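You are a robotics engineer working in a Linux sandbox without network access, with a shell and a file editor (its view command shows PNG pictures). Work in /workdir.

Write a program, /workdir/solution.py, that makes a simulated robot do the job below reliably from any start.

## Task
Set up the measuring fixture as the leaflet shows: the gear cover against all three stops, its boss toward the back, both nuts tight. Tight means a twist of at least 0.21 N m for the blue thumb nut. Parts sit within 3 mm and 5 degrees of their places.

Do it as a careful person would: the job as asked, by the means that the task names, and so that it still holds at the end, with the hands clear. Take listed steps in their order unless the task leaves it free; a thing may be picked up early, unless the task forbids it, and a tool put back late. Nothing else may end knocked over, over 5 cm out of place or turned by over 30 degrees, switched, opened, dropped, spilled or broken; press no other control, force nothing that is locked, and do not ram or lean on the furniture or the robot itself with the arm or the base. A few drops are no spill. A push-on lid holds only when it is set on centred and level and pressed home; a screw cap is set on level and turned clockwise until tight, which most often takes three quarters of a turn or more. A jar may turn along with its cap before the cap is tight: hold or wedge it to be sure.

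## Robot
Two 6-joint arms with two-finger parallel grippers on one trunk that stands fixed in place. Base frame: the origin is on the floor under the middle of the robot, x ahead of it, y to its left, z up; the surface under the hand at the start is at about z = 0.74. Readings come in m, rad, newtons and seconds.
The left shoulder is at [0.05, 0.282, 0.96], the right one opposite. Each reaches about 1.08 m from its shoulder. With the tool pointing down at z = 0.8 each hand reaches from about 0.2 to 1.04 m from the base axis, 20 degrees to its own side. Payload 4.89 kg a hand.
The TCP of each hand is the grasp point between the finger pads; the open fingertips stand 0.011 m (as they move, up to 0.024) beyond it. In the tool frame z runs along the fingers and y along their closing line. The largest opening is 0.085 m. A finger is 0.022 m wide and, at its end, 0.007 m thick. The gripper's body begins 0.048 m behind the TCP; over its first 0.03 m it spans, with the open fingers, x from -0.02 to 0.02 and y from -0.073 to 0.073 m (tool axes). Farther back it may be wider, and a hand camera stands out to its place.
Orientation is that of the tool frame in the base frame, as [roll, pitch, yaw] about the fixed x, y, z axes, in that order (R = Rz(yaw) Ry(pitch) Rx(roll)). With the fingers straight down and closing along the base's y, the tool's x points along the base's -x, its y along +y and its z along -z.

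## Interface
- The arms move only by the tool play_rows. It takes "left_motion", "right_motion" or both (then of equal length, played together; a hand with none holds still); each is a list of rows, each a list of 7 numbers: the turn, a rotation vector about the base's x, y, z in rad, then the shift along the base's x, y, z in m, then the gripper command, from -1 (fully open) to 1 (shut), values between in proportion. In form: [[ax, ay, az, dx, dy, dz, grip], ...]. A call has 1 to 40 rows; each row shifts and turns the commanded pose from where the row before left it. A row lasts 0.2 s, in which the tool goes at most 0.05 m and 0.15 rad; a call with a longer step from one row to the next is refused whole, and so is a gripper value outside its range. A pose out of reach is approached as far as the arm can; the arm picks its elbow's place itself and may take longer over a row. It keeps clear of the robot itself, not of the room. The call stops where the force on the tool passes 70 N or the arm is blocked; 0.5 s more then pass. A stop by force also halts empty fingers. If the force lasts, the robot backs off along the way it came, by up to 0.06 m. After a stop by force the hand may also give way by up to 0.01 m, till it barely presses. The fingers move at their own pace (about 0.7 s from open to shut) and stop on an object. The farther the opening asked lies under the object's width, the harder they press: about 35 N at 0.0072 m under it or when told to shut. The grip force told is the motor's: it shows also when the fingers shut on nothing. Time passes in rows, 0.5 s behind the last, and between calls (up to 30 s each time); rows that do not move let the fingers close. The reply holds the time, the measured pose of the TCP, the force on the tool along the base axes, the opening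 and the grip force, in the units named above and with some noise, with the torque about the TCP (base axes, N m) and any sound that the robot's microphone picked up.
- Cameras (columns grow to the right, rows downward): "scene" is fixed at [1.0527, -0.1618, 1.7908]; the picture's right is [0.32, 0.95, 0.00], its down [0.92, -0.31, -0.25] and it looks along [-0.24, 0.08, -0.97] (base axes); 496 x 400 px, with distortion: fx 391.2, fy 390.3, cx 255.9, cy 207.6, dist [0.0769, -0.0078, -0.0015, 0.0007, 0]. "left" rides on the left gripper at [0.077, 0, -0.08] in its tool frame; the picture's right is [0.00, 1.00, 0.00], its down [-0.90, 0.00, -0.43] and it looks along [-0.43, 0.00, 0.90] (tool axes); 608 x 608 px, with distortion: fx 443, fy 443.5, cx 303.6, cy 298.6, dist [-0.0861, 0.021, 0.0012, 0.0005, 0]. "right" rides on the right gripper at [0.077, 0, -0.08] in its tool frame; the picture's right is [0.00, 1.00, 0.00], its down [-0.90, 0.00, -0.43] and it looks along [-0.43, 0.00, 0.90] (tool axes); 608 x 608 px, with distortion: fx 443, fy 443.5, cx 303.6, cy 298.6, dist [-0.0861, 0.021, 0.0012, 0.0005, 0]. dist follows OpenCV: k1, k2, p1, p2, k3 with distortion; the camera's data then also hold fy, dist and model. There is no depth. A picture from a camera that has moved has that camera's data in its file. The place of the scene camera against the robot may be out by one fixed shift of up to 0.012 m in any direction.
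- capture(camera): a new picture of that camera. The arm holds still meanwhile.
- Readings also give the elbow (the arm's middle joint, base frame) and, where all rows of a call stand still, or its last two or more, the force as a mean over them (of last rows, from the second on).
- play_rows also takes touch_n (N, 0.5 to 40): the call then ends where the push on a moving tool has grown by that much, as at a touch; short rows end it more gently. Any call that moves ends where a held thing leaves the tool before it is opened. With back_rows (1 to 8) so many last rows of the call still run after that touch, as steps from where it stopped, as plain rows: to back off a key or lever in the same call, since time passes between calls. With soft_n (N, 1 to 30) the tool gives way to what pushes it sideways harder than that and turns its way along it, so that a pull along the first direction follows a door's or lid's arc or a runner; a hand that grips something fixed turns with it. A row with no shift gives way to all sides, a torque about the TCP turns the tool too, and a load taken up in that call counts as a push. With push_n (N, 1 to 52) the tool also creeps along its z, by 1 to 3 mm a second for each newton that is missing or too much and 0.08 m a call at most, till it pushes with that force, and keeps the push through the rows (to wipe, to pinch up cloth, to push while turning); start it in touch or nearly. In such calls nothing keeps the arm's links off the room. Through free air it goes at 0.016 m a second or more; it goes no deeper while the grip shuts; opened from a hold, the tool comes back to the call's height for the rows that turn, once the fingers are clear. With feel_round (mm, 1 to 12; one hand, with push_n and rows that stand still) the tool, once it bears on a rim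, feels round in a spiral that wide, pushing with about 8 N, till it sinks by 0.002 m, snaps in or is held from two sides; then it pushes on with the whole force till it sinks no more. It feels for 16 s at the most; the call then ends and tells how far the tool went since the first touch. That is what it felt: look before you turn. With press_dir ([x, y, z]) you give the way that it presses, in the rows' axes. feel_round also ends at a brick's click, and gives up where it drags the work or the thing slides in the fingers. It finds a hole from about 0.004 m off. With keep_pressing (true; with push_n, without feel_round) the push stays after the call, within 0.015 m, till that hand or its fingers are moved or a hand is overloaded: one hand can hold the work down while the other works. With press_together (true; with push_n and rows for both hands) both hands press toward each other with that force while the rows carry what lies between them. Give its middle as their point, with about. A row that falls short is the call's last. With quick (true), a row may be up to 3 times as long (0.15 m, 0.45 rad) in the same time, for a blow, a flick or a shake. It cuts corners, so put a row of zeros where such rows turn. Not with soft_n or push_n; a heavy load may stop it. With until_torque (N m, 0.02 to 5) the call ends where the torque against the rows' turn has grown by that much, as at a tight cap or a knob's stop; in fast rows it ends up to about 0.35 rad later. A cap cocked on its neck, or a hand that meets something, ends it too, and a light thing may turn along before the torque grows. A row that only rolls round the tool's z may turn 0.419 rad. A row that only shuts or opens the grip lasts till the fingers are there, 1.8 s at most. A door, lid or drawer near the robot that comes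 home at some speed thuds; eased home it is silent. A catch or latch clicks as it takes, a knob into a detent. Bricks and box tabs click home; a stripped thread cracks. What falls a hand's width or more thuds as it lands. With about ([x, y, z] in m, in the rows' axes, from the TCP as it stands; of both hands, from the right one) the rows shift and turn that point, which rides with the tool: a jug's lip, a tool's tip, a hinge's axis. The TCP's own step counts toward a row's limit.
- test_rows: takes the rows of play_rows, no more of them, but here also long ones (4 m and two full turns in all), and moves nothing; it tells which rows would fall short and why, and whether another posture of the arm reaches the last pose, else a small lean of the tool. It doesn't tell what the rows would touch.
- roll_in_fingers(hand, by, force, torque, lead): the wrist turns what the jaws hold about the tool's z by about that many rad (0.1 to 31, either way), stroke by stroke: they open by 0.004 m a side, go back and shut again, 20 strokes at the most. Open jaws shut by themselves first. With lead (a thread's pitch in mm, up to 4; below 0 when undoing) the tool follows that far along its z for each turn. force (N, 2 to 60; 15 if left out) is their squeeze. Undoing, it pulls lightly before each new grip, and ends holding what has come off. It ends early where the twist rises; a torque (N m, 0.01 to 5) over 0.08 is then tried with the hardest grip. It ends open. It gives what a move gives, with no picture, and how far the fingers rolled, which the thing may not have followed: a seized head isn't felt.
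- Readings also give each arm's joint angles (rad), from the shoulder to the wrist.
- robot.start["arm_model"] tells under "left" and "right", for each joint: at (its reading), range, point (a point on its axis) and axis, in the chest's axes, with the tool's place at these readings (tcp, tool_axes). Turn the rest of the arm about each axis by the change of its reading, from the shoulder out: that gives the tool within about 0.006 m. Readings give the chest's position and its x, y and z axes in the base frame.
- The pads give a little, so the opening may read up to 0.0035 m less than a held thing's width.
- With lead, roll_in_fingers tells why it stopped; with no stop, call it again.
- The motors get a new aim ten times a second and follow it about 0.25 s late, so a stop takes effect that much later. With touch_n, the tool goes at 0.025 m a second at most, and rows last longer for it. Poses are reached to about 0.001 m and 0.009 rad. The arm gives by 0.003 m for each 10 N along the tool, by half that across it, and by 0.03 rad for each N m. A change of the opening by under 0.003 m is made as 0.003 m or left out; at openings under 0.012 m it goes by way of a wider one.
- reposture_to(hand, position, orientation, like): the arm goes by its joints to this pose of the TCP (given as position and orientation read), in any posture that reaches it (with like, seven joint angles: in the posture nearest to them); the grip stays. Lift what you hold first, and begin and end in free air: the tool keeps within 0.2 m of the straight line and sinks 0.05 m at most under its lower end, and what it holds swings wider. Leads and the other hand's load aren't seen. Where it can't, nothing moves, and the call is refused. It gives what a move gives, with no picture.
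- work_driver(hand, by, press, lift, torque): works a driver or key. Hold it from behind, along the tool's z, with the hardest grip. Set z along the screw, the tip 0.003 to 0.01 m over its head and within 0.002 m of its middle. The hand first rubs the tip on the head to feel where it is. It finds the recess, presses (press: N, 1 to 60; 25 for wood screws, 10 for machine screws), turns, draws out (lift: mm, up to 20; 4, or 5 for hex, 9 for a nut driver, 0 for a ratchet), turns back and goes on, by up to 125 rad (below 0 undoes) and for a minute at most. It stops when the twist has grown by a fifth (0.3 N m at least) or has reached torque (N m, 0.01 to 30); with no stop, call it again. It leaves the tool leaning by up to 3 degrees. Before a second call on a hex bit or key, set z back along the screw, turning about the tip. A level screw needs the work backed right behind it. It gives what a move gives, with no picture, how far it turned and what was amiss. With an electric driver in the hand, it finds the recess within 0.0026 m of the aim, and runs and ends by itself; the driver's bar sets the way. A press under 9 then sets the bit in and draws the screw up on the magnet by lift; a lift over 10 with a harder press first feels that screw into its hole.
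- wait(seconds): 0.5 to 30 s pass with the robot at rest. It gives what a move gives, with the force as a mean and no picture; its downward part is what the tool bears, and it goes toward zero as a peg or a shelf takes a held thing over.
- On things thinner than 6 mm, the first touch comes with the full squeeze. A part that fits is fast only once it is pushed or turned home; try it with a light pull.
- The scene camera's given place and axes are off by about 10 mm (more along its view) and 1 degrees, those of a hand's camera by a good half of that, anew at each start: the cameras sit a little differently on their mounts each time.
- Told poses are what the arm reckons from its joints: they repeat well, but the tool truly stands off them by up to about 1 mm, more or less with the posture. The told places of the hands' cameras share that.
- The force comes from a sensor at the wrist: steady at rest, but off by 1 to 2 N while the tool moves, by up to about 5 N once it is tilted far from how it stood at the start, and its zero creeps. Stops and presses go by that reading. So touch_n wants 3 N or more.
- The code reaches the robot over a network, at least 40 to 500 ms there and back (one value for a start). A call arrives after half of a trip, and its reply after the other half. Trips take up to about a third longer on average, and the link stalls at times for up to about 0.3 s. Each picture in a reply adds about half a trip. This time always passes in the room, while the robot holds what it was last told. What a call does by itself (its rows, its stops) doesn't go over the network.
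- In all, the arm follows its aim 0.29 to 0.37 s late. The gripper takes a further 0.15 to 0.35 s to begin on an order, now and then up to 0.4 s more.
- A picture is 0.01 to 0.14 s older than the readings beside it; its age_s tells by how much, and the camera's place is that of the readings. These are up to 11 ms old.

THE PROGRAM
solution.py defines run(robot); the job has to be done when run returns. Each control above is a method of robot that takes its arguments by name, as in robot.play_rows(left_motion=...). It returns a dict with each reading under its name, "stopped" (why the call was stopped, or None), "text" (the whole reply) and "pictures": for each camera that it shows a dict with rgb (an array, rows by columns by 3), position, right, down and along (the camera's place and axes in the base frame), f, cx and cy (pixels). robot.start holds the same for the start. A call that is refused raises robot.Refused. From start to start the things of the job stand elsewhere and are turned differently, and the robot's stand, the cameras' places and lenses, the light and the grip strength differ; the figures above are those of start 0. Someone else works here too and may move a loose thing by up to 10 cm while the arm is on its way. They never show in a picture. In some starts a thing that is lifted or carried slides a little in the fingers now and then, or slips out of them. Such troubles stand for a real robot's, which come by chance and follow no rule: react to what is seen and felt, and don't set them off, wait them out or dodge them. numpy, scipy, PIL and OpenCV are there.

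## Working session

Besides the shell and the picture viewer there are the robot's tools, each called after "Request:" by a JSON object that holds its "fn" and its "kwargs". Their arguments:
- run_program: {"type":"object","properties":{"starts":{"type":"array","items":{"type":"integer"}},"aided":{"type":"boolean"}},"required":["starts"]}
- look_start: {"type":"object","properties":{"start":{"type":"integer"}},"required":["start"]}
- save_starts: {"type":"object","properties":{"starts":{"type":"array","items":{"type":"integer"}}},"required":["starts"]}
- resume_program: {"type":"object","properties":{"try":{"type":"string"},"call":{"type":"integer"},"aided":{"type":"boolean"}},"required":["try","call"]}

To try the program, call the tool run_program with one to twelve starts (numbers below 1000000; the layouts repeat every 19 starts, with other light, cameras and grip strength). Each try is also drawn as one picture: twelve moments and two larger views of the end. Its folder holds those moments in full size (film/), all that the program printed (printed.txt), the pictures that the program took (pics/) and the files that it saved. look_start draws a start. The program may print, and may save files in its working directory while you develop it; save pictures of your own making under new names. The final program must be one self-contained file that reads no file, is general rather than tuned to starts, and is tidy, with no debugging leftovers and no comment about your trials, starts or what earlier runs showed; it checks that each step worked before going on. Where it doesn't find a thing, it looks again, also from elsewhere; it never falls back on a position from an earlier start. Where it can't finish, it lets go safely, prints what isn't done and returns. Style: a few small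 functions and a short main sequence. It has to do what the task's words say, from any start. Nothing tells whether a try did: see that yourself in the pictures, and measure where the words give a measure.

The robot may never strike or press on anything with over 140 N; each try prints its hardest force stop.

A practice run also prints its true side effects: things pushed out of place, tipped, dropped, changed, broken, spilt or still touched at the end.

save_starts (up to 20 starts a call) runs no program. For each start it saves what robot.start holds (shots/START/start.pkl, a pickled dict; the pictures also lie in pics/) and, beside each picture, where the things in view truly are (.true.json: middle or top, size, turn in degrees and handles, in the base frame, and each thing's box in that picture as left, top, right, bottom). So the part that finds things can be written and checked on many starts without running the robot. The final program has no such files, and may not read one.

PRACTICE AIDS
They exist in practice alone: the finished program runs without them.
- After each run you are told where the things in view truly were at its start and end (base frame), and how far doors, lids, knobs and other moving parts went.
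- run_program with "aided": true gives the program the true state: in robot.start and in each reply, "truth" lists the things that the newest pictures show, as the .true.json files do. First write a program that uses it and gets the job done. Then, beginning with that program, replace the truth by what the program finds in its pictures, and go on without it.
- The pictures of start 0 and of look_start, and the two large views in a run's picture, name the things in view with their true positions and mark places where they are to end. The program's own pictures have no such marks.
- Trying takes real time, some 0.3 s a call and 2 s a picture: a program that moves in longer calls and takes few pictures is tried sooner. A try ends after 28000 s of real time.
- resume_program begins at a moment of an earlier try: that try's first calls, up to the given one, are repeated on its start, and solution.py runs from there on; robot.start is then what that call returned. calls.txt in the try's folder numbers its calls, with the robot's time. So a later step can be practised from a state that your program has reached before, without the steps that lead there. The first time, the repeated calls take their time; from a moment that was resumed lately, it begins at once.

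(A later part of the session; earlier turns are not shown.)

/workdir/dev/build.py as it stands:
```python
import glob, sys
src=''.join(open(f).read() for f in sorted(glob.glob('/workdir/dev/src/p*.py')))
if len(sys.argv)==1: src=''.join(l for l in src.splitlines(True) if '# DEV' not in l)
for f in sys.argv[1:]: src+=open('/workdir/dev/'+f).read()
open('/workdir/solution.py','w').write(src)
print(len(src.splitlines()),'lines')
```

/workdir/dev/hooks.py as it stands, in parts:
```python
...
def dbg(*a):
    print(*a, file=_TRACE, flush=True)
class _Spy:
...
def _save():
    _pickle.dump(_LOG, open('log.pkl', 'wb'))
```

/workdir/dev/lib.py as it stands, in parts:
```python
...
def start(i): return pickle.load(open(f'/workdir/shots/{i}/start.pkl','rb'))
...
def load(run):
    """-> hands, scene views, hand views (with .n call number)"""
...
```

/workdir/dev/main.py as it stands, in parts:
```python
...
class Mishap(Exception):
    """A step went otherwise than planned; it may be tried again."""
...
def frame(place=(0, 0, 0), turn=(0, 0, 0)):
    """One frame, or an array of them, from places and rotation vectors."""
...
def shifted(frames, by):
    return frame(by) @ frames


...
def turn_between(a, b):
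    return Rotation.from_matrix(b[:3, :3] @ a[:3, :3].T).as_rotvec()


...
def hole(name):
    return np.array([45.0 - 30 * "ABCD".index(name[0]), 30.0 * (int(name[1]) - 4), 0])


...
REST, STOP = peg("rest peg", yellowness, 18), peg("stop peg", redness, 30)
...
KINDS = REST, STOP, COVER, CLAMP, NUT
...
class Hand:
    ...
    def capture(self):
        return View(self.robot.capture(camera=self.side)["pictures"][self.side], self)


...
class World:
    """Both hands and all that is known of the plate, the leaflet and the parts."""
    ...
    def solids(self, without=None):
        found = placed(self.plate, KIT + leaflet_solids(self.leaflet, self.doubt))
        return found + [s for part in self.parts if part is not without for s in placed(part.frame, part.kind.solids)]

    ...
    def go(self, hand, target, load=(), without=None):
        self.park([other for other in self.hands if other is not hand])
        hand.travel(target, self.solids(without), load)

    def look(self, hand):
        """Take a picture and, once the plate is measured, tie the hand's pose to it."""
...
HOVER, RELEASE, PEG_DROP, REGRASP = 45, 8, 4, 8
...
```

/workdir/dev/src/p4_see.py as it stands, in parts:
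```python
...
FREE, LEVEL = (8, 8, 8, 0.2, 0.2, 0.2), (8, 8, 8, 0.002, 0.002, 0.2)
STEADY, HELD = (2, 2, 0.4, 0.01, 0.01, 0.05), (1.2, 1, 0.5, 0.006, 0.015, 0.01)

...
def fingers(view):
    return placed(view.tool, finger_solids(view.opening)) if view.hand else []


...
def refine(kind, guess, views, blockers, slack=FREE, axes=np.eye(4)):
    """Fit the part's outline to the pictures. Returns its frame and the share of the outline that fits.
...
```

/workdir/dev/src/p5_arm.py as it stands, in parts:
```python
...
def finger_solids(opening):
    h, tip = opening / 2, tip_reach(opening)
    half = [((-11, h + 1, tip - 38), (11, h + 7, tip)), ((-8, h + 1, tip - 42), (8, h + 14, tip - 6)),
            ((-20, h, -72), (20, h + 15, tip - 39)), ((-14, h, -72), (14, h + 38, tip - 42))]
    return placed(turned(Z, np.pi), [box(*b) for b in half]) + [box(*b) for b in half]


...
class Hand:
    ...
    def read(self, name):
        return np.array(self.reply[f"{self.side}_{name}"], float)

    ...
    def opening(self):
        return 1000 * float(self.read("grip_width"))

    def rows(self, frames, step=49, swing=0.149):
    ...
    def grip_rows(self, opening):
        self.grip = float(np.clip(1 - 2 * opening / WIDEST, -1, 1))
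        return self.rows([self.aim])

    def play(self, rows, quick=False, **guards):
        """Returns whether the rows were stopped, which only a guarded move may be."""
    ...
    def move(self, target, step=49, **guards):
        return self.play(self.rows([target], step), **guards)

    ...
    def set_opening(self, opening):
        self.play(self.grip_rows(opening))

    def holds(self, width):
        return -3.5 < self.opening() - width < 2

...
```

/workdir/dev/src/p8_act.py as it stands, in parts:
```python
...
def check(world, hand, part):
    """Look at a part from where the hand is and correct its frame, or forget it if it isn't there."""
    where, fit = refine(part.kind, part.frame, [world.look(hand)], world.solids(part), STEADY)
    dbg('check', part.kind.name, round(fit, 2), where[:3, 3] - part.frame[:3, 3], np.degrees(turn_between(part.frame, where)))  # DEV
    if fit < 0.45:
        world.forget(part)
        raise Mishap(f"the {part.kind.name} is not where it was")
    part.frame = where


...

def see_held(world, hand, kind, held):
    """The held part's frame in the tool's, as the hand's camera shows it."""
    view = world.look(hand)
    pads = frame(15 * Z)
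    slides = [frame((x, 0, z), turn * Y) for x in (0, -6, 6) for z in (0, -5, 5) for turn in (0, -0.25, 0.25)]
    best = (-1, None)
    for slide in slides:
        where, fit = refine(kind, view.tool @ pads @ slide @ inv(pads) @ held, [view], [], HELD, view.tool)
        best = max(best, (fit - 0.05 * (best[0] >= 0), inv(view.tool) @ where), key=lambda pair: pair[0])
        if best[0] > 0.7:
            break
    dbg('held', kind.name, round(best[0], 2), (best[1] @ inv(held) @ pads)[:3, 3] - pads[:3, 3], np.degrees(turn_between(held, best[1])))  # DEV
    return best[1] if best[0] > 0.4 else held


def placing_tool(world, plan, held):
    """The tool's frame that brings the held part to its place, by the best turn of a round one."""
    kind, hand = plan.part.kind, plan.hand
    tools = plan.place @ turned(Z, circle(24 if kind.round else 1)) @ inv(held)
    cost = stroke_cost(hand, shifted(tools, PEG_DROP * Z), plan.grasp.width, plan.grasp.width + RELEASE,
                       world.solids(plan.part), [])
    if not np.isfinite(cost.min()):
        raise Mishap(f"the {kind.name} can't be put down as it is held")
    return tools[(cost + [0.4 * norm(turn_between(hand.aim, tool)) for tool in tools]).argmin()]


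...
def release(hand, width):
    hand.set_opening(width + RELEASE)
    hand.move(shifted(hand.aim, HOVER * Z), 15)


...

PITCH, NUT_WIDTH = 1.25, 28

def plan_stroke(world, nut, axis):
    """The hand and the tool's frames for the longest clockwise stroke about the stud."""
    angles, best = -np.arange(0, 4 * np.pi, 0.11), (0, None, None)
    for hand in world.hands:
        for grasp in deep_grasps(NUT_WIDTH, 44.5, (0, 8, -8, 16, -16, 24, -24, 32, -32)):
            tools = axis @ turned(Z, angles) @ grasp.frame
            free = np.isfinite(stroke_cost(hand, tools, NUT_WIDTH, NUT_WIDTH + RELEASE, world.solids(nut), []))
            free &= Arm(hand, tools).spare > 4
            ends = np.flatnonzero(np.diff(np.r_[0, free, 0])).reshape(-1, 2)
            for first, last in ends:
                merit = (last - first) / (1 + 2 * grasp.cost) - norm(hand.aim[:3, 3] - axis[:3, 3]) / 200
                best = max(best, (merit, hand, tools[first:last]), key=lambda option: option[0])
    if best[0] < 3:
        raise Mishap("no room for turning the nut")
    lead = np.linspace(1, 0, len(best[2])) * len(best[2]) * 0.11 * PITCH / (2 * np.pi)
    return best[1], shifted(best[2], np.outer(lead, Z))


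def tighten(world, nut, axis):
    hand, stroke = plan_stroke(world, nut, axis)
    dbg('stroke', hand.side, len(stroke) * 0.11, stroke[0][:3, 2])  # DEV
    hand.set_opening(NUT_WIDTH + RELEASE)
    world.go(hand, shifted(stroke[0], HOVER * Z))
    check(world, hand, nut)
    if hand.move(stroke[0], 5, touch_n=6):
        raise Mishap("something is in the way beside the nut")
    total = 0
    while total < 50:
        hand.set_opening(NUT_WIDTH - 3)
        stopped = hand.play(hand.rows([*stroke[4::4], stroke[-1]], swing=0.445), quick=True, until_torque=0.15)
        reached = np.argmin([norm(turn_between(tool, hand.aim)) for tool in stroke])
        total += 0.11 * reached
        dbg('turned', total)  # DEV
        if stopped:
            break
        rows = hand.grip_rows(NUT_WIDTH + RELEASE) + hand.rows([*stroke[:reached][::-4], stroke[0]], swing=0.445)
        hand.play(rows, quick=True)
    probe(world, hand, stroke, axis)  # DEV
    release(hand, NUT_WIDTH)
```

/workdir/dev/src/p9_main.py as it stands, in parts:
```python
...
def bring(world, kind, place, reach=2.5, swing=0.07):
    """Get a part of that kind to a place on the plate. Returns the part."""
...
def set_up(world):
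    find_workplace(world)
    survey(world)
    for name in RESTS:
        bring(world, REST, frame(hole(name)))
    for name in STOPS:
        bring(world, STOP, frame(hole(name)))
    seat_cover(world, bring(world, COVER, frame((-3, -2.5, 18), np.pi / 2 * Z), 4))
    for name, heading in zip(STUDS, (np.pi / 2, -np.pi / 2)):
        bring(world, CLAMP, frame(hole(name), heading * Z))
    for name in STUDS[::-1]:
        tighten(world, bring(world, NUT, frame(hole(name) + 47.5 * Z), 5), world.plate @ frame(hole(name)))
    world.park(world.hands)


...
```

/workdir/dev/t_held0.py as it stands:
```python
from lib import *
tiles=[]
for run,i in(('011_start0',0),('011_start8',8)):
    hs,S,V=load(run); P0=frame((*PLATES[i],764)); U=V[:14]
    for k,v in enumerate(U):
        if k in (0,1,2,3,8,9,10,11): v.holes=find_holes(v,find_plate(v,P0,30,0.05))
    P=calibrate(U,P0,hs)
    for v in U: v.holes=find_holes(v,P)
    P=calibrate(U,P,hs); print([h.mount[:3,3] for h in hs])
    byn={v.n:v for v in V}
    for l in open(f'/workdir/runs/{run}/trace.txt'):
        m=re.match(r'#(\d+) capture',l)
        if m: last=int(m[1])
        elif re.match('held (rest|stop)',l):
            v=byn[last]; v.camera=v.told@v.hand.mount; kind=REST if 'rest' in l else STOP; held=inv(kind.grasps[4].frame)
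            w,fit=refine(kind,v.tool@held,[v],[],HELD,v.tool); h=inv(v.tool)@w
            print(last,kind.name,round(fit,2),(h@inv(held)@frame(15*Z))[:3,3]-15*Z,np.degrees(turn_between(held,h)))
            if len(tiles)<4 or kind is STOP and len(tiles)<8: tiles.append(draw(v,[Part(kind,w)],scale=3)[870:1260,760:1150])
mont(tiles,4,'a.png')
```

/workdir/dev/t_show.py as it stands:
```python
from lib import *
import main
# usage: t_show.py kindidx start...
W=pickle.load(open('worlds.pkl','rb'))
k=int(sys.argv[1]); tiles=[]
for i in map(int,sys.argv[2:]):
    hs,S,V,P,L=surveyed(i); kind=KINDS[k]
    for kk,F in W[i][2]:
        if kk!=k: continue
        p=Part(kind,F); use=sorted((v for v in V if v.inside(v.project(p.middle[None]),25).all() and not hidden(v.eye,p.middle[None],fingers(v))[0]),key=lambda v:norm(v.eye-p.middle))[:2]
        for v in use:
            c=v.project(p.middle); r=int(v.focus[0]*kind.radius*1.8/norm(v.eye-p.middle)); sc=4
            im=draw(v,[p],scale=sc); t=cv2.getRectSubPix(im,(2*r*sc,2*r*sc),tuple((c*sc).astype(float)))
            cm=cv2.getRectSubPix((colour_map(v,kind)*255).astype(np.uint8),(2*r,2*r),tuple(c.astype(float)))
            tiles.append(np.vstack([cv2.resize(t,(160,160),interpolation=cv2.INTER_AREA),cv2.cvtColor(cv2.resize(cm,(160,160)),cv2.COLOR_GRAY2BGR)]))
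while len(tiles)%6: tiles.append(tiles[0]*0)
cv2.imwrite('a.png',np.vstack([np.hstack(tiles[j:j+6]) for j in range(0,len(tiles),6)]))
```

View /workdir/dev/a.png

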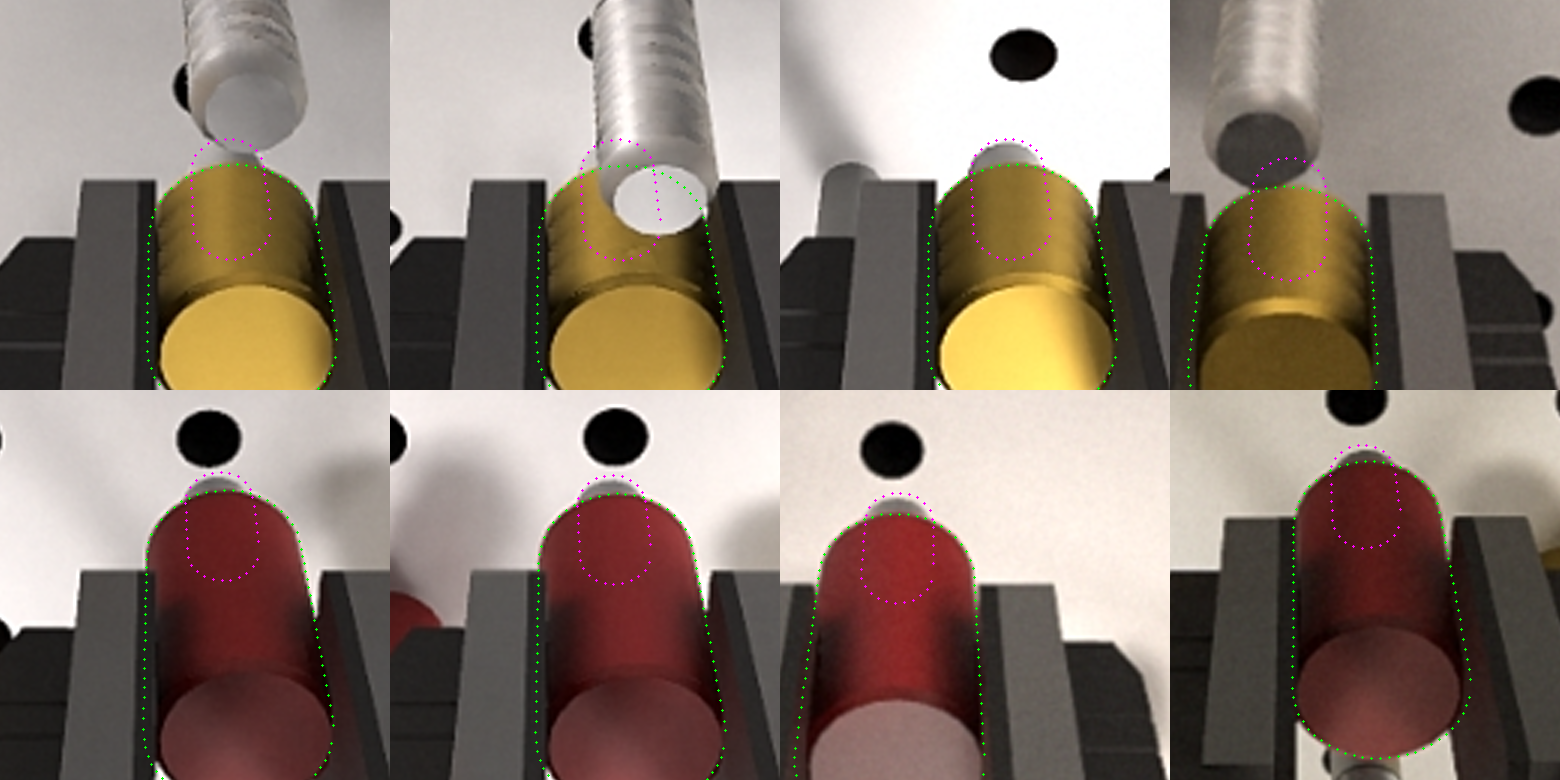

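```bash
cd /workdir/dev; python3 - <<'EOF'
p='src/p5_arm.py'; s=open(p).read()
s=s.replace("half = [((-11, h + 1, tip - 38), (11, h + 7, tip)),","half = [((-11, h - 1.5, tip - 38), (11, h + 7, tip)),")
open(p,'w').write(s)
p='src/p8_act.py'; s=open(p).read()
s=s.replace('''    where, fit = refine(part.kind, part.frame, [world.look(hand)], world.solids(part), STEADY)
''','''    view = world.look(hand)
    where, fit = refine(part.kind, part.frame, [view], world.solids(part), STEADY)
    rec('check', world, view, part, part.frame, where, fit)  # DEV
''')
a=s.index("def see_held"); b=s.index("def placing_tool")
s=s[:a]+'''def see_held(world, hand, part, held):
    """The held part's frame in the tool's, as the hand's camera shows it: as it was, or slid in the fingers."""
    view = world.look(hand)
    pads = view.tool @ frame(15 * Z)

    def fitted(slide, slack):
        guess = pads @ slide @ frame(-15 * Z) @ held
        return refine(part.kind, guess, [view], world.solids(part), slack, view.tool)

    where, fit = fitted(frame(), HELD)
    if fit < 0.65:
        slides = [frame(z * Z, turn * Y) for z in (0, -5, 5, 10) for turn in (0, -0.25, 0.25)]
        slid, better = max((fitted(slide, SLID) for slide in slides), key=lambda pair: pair[1])
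        where, fit = (slid, better) if better > fit + 0.15 else (where, fit)
    rec('held', world, view, part, view.tool @ held, where, fit)  # DEV
    dbg('held', part.kind.name, round(fit, 2), (inv(view.tool) @ where @ inv(held) @ frame(15 * Z))[:3, 3] - 15 * Z, np.degrees(turn_between(held, inv(view.tool) @ where)))  # DEV
    return inv(view.tool) @ where if fit > 0.4 else held


'''+s[b:]
s=s.replace("see_held(world, hand, kind, held)","see_held(world, hand, plan.part, held)")
a=s.index("def tighten")
s=s[:a]+'''def twist(hand):
    """The torque about the vertical, read at rest."""
    hand.play(hand.rows([hand.aim] * 3))
    return hand.read("torque")[2]


def turn_rows(hand, stroke, first, last):
    steps = np.linspace(first, last, int(abs(last - first) + 3) // 4 + 1).round().astype(int)
    return hand.rows(stroke[steps[1:]], swing=0.445)


def regrip(hand, stroke, at):
    """Let go of the nut and take it again at the stroke's start. Returns the torque read with open fingers."""
    hand.play(hand.grip_rows(NUT_WIDTH + RELEASE) + turn_rows(hand, stroke, at, 0) + hand.rows([stroke[0]] * 2), quick=True)
    zero = hand.read("torque")[2]
    hand.set_opening(0)
    if not hand.holds(NUT_WIDTH - 0.5):
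        raise Mishap("the nut is not between the fingers")
    return zero


def tighten(world, nut, axis):
    """Run the nut down in quick strokes, then turn it bit by bit until it takes the twist."""
    hand, stroke = plan_stroke(world, nut, axis)
    dbg('stroke', hand.side, len(stroke) * STEP, stroke[0][:3, 2])  # DEV
    hand.set_opening(NUT_WIDTH + RELEASE)
    world.go(hand, shifted(stroke[0], HOVER * Z))
    check(world, hand, nut)
    if hand.move(stroke[0], 5, touch_n=6):
        raise Mishap("something is in the way beside the nut")
    at, end, steps = 0, len(stroke) - 1, 0
    zeros = [twist(hand)]
    while steps * STEP < 50:
        zeros.append(regrip(hand, stroke, at))
        stopped = hand.play(turn_rows(hand, stroke, 0, end), quick=True, until_torque=0.25)
        at = np.argmin([norm(turn_between(tool, hand.aim)) for tool in stroke])
        steps += max(at, 2)
        dbg('turned', steps * STEP)  # DEV
        while stopped and at < end:
            at, steps = at + 1, steps + 1
            hand.play(hand.rows([stroke[at]] * 4))
            felt = hand.read("torque")[2] - np.median(zeros)
            dbg('twist', round(steps * STEP, 2), round(felt, 3))  # DEV
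            if felt > TWIST:
                probe(world, hand, stroke, at, np.median(zeros), axis)  # DEV
                return release(hand, NUT_WIDTH)
            stopped = felt > TWIST / 3
    release(hand, NUT_WIDTH)
    raise Mishap("the nut does not get tight")
'''
s=s.replace("PITCH, NUT_WIDTH = 1.25, 28","PITCH, NUT_WIDTH, STEP, TWIST = 1.25, 28, 0.11, 0.33").replace("np.arange(0, 4 * np.pi, 0.11)","np.arange(0, 4 * np.pi, STEP)").replace("len(best[2]) * 0.11 * PITCH","len(best[2]) * STEP * PITCH")
open(p,'w').write(s)
p='src/p4_see.py'; s=open(p).read()
s=s.replace("STEADY, HELD = (2, 2, 0.4, 0.01, 0.01, 0.05), (1.2, 1, 0.5, 0.006, 0.015, 0.01)","STEADY = (2, 2, 0.4, 0.01, 0.01, 0.05)\nHELD, SLID = (1.2, 1, 0.5, 0.006, 0.015, 0.01), (3, 1, 3, 0.006, 0.1, 0.05)")
open(p,'w').write(s)
p='src/p9_main.py'; s=open(p).read()
s=s.replace("bring(world, REST, frame(hole(name)))","bring(world, REST, frame(hole(name)), 4)").replace("bring(world, STOP, frame(hole(name)))","bring(world, STOP, frame(hole(name)), 4)")
open(p,'w').write(s)
EOF
cat >> hooks.py <<'EOF'
_REC = []
def rec(tag, world, view, part, guess, result, fit):
    _REC.append(dict(tag=tag, n=world.robot.n, kind=KINDS.index(part.kind), camera=view.camera, mount=view.hand.mount, opening=view.opening, guess=guess, result=result, fit=fit,
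                     plate=world.plate, leaflet=world.leaflet, parts=[(KINDS.index(p.kind), p.frame) for p in world.parts if p is not part]))
    _pickle.dump(_REC, open('rec.pkl', 'wb'))
EOF
cat > exp_full.py <<'EOF'
_N=[0]
def probe(world, hand, stroke, at, zero, axis):
    _N[0]+=1
    if _N[0]<2 or not STRIP_TEST: return
    for k in range(40):
        if at>=len(stroke)-3: regrip(hand,stroke,at); at=0
        at+=2; hand.play(hand.rows([stroke[at]] * 4)); t=hand.read('torque')[2]-zero
        dbg('PROBE', k, round(t,3), round(hand.opening(),1))
        if t>1.1: break
STRIP_TEST=True
def run(robot):
    spy=_Spy(robot); world=World(spy)
    try: set_up(world)
    except Exception: print(_tb.format_exc()[-300:]); dbg(_tb.format_exc())
    _save()
EOF
python3 t_held0.py | head -12; grep "PROBE 23\|PROBE 12" ../runs/011_start8/trace.txt; python3 t_see.py 0 1 2 5 12 17| sed 's/ [a-z]\{4\} [0-9.]* ([0-9.,]*)//g' | cut -c1-250;  python3 build.py hooks.py exp_full.py; grep -A3 "PROBE 22" ../runs/011_start0/trace.txt | cut -c1-150
```

```text
[array([-6.54,  3.26,  3.63]), array([3.57, 0.47, 4.01])]
40 rest peg 0.95 [ 0.39  0.62 -0.12] [0.01 0.14 0.01]
42 rest peg 0.67 [ 0.25  0.51 -0.04] [0.01 0.05 0.  ]
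44 rest peg 0.97 [ 0.4   0.57 -0.14] [-0.    0.17  0.01]
56 rest peg 0.97 [0.66 0.7  0.01] [ 0.    0.07 -0.  ]
68 rest peg 0.78 [0.64 0.53 0.05] [0.   0.02 0.  ]
79 stop peg 0.98 [0.54 0.19 0.14] [ 0.07 -0.21 -0.  ]
90 stop peg 0.98 [ 0.12  0.46 -0.01] [0.05 0.03 0.  ]
102 stop peg 0.56 [0.4  0.39 0.06] [-0.01  0.02  0.  ]
[array([-7.05,  5.47, -3.02]), array([ 4.92,  0.35, -7.66])]
40 rest peg 0.97 [ 0.37 -0.11  0.22] [-0.01 -0.19  0.  ]
51 rest peg 0.97 [ 0.27  0.12 -0.19] [-0.01  0.25 -0.  ]
PROBE 12 -0.343 0.12
PROBE 23 -0.673 0.07
PROBE 12 -0.329 0.09
PROBE 23 -0.666 -0.04
0 5s plate [-0.36  0.7  -0.15] 0.4 leaf [-3.5  2. ] rest![-0.22  0.51 -1.84] t0 y0 (0.73,2) rest![ 0.35 -0.02 -0.36] t0 y0 (0.80,4) gear![ 0.03  0.09 -0.98] t0 y-0 (0.78,2)
1 4s plate [-0.43 -0.17  0.1 ] -0.5 leaf [-3.75  3.85] rest![ 0.34 -0.19 -2.27] t0 y0 (0.73,2) rest![-0.34  0.4   0.4 ] t0 y0 (0.76,4)
2 5s plate [-0.6  -0.14 -0.31] -0.1 leaf [-3.5   1.09] rest![-0.17  0.13 -0.71] t0 y0 (0.65,9) stra![-0.3  -0.   -3.48] t-4 y1 (0.74,5)
5 5s plate [0.63 0.52 0.42] 0.7 leaf [-5.5  0. ] rest![ 0.21 -0.6  -0.87] t-0 y0 (0.75,2)
12 5s plate [-0.33 -0.46 -1.07] -1.4 leaf [-1.87  0.85] rest![-0.21  0.39 -2.42] t0 y0 (0.57,2) rest![-0.34 -0.09 -0.2 ] t0 y0 (0.79,4) MISSING gear cover stra![ 0.55  0.01 -1.16] t1 y1 (0.79,6)
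17 6s plate [-0.59 -0.96 -0.21] -1.6 leaf [-7.51  3.99] rest![-0.2   0.29 -0.56] t0 y0 (0.68,4) rest![-0.23  0.18 -0.56] t0 y0 (0.72,10)
1379 lines
PROBE 22 -0.676 0.11
#250 t=482.5 l 1  p [799.6  70.  833. ] F [1.0, 1.7, 0.3] [0.15, 0.05, 0.26] w 28.1  
#251 t=483.9 l 3  p [799.6  70.  833. ] F [0.5, 1.9, 1.1] [0.15, 0.18, 0.12] w 28.1  
PROBE 23 -0.708 0.11
--
PROBE 22 -0.676 0.18
#343 t=642.4 l 1  p [800.1 -50.5 833.6] F [-1.1, -0.8, 0.5] [0.15, 0.05, 0.3] w 27.7  
#344 t=643.7 l 3  p [800.1 -50.5 833.6] F [-0.5, -0.9, 0.2] [0.12, -0.29, 0.17] w 27.7  
PROBE 23 -0.707 0.17
```

```bash
cd /workdir/dev; for r in 011_start0 011_start8; do python3 - $r <<'EOF'
import sys,re,pickle,numpy as np
np.set_printoptions(precision=2,suppress=True,linewidth=220)
L=open(f'/workdir/runs/{sys.argv[1]}/trace.txt').read().split('PROBE open')
log={n:(kw,rep) for n,name,kw,rep in pickle.load(open(f'/workdir/runs/{sys.argv[1]}/log.pkl','rb'))}
for part in L[1:]:
    ns=[int(x) for x in re.findall(r'#(\d+) t',part.split('PLAN')[0])][:48]
    h='left' if 'left_motion' in log[ns[0]][0] else 'right'
    print('move',np.array([log[n][1][h+'_torque'][2] for n in ns[::2]])); print('rest',np.array([log[n][1][h+'_torque'][2] for n in ns[1::2]]))
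    print('w   ',np.array([log[n][1][h+'_grip_width']*1000 for n in ns[1::2]]).round(1), log[ns[0]][1][h+'_gripper_force'])
print({k for n in log for k in log[n][1] if not k.startswith(('left_','right_'))})
EOF
done; grep "turned" ../runs/011_start8/trace.txt | tr '\n' ' '
```

```text
move [0.12 0.11 0.14 0.15 0.13 0.15 0.17 0.14 0.16 0.23 0.24 0.22 0.25 0.15 0.28 0.29 0.27 0.27 0.27 0.28 0.25 0.27 0.27 0.26]
rest [0.06 0.05 0.07 0.08 0.07 0.06 0.07 0.05 0.07 0.09 0.09 0.08 0.1  0.09 0.13 0.13 0.12 0.12 0.13 0.14 0.13 0.14 0.12 0.12]
w    [27.7 27.7 27.7 27.7 27.7 27.7 27.7 27.7 27.7 27.7 27.7 27.7 27.7 27.7 27.7 27.7 27.7 27.7 27.7 27.7 28.1 28.1 28.1 28.1] 34.5
move [0.09 0.08 0.1  0.16 0.11 0.17 0.14 0.19 0.21 0.22 0.19 0.26 0.3  0.31 0.27 0.32 0.31 0.34 0.35 0.33 0.36 0.32 0.32 0.3 ]
rest [0.04 0.01 0.05 0.09 0.07 0.1  0.07 0.09 0.07 0.08 0.09 0.08 0.11 0.11 0.1  0.14 0.11 0.14 0.13 0.15 0.15 0.16 0.18 0.17]
w    [27.7 27.7 27.7 27.7 27.7 27.7 27.7 27.7 27.7 27.7 27.7 27.7 27.1 27.1 27.1 27.1 27.7 27.7 27.7 27.7 27.7 27.7 27.7 27.7] 34.7
{'stopped in row 3 (left hand)', 'stopped in row 10 (left hand)', 'chest axes', "right joints allow a turn about the tool's z of", 'clock', 'stopped in row 3 (right hand)', 'stopped in row 15 (left hand)', 'the right tool went since the first touch', 'stopped in row 14 (left hand)', 'stopped in row 11 (right hand)', 'stopped in row 15 (right hand)', 'stopped in row 19 (left hand)', 'stopped in row 11 (left hand)', 'stopped in row 16 (left hand)', 'stopped', "left joints allow a turn about the tool's z of", 'stopped in row 7 (left hand)', 'the left tool went since the first touch', 'chest position', 'taken', 'picture', 'stopped in row 9 (left hand)'}
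move [0.12 0.14 0.14 0.15 0.22 0.22 0.2  0.21 0.21 0.23 0.25 0.23 0.24 0.27 0.24 0.27 0.26 0.22 0.24 0.22 0.21 0.23 0.22 0.17]
rest [0.05 0.04 0.05 0.07 0.06 0.06 0.08 0.08 0.08 0.08 0.09 0.1  0.11 0.12 0.12 0.11 0.11 0.1  0.1  0.12 0.12 0.1  0.13 0.06]
w    [27.3 27.3 27.3 27.3 27.3 27.3 27.3 27.3 27.3 27.3 27.3 27.5 27.5 27.5 27.5 27.5 27.5 27.5 27.5 28.1 28.1 28.1 28.1 28.1] 23.9
move [0.19 0.22 0.22 0.17 0.27 0.28 0.26 0.23 0.25 0.25 0.21 0.26 0.23 0.21 0.2  0.17 0.17 0.18 0.16 0.13 0.14 0.13 0.11 0.06]
rest [ 0.08  0.08  0.09  0.09  0.1   0.1   0.11  0.12  0.13  0.12  0.12  0.11  0.11  0.1   0.09  0.    0.14  0.12  0.08  0.07  0.1   0.08  0.08 -0.02]
w    [27.5 27.5 27.5 27.5 27.5 27.5 27.5 27.5 27.5 27.5 27.5 28.1 28.1 28.1 28.1 28.1 28.1 28.1 28.1 28.1 27.5 27.5 27.5 27.3] 23.8
{'stopped in row 12 (left hand)', 'stopped in row 3 (left hand)', 'stopped in row 16 (left hand)', 'clock', 'the left tool went since the first touch', 'stopped in row 10 (right hand)', "left joints allow a turn about the tool's z of", 'stopped', 'stopped in row 9 (left hand)', 'stopped in row 9 (right hand)', 'stopped in row 10 (left hand)', 'chest axes', 'taken', 'stopped in row 8 (left hand)', "right joints allow a turn about the tool's z of", 'chest position', 'picture'}
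turned 5.83 turned 11.66 turned 17.490000000000002 turned 23.32 turned 29.15 turned 34.98 turned 38.059999999999995 turned 5.83 turned 11.66 turned 17.490000000000002 turned 23.32 turned 29.15 turned 34.98 turned 37.949999999999996 
```

```bash
cd /workdir/dev; cat > exp_nut.py <<'EOF'
_N=[0]
def tighten(world, nut, axis):
    hand, stroke = plan_stroke(world, nut, axis)
    dbg('stroke', hand.side, len(stroke) * STEP, stroke[0][:3, 2])
    hand.set_opening(NUT_WIDTH + RELEASE)
    world.go(hand, shifted(stroke[0], HOVER * Z))
    check(world, hand, nut)
    if hand.move(stroke[0], 5, touch_n=6):
        raise Mishap("something is in the way beside the nut")
    def true():
        T=[t for t in hand.reply.get('truth',[]) if 'nut' in t['name'] and norm(np.array(t['centre'][:2])*1000-axis[:2,3])<10]
        return (T[0]['yaw'],T[0]['centre'][2]) if T else None
    at, end, steps = 0, len(stroke) - 1, 0
    zeros = [twist(hand)]
    while steps * STEP < 50:
        zeros.append(regrip(hand, stroke, at))
        stopped = hand.play(turn_rows(hand, stroke, 0, end), quick=True, until_torque=0.15)
        at = np.argmin([norm(turn_between(tool, hand.aim)) for tool in stroke])
        steps += max(at, 2)
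        dbg('turned', round(steps * STEP,2), true(), stopped)
        if stopped and steps*STEP>34: break
    _N[0]+=1; z=np.median(zeros); dbg('NUT zeros',np.array(zeros),'grip',hand.read('gripper_force'))
    def note(tag): dbg('NUT',tag,steps,round(hand.read('torque')[2]-z,2),round(hand.opening(),1),true())
    hand.set_opening(NUT_WIDTH+RELEASE); hand.capture()
    regrip(hand,stroke,at); at=0; note('start')
    if _N[0]==1:
        for k in range(18):
            if at>=end: regrip(hand,stroke,at); at=0
            at+=1; steps+=1; hand.move(stroke[at]); note('step')
    else:
        for T in (.22,.28,.34,.4,.5,.7):
            regrip(hand,stroke,at); last=min(end,14)
            st=hand.play(hand.rows(stroke[1:last+1]),until_torque=T); at=np.argmin([norm(turn_between(tool, hand.aim)) for tool in stroke]); steps+=at; note(f'until {T} {st} {at}')
    release(hand, NUT_WIDTH)
def run(robot):
    spy=_Spy(robot); world=World(spy)
    try: set_up(world)
    except Exception: print(_tb.format_exc()[-300:]); dbg(_tb.format_exc())
    _save()
EOF
python3 - <<'EOF'
p='/workdir/dev/src/p9_main.py'; s=open(p).read()
open(p,'w').write(s)
EOF
python3 build.py hooks.py exp_nut.py; python3 t_show.py 2 12 >/dev/null
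```

```text
1403 lines
```

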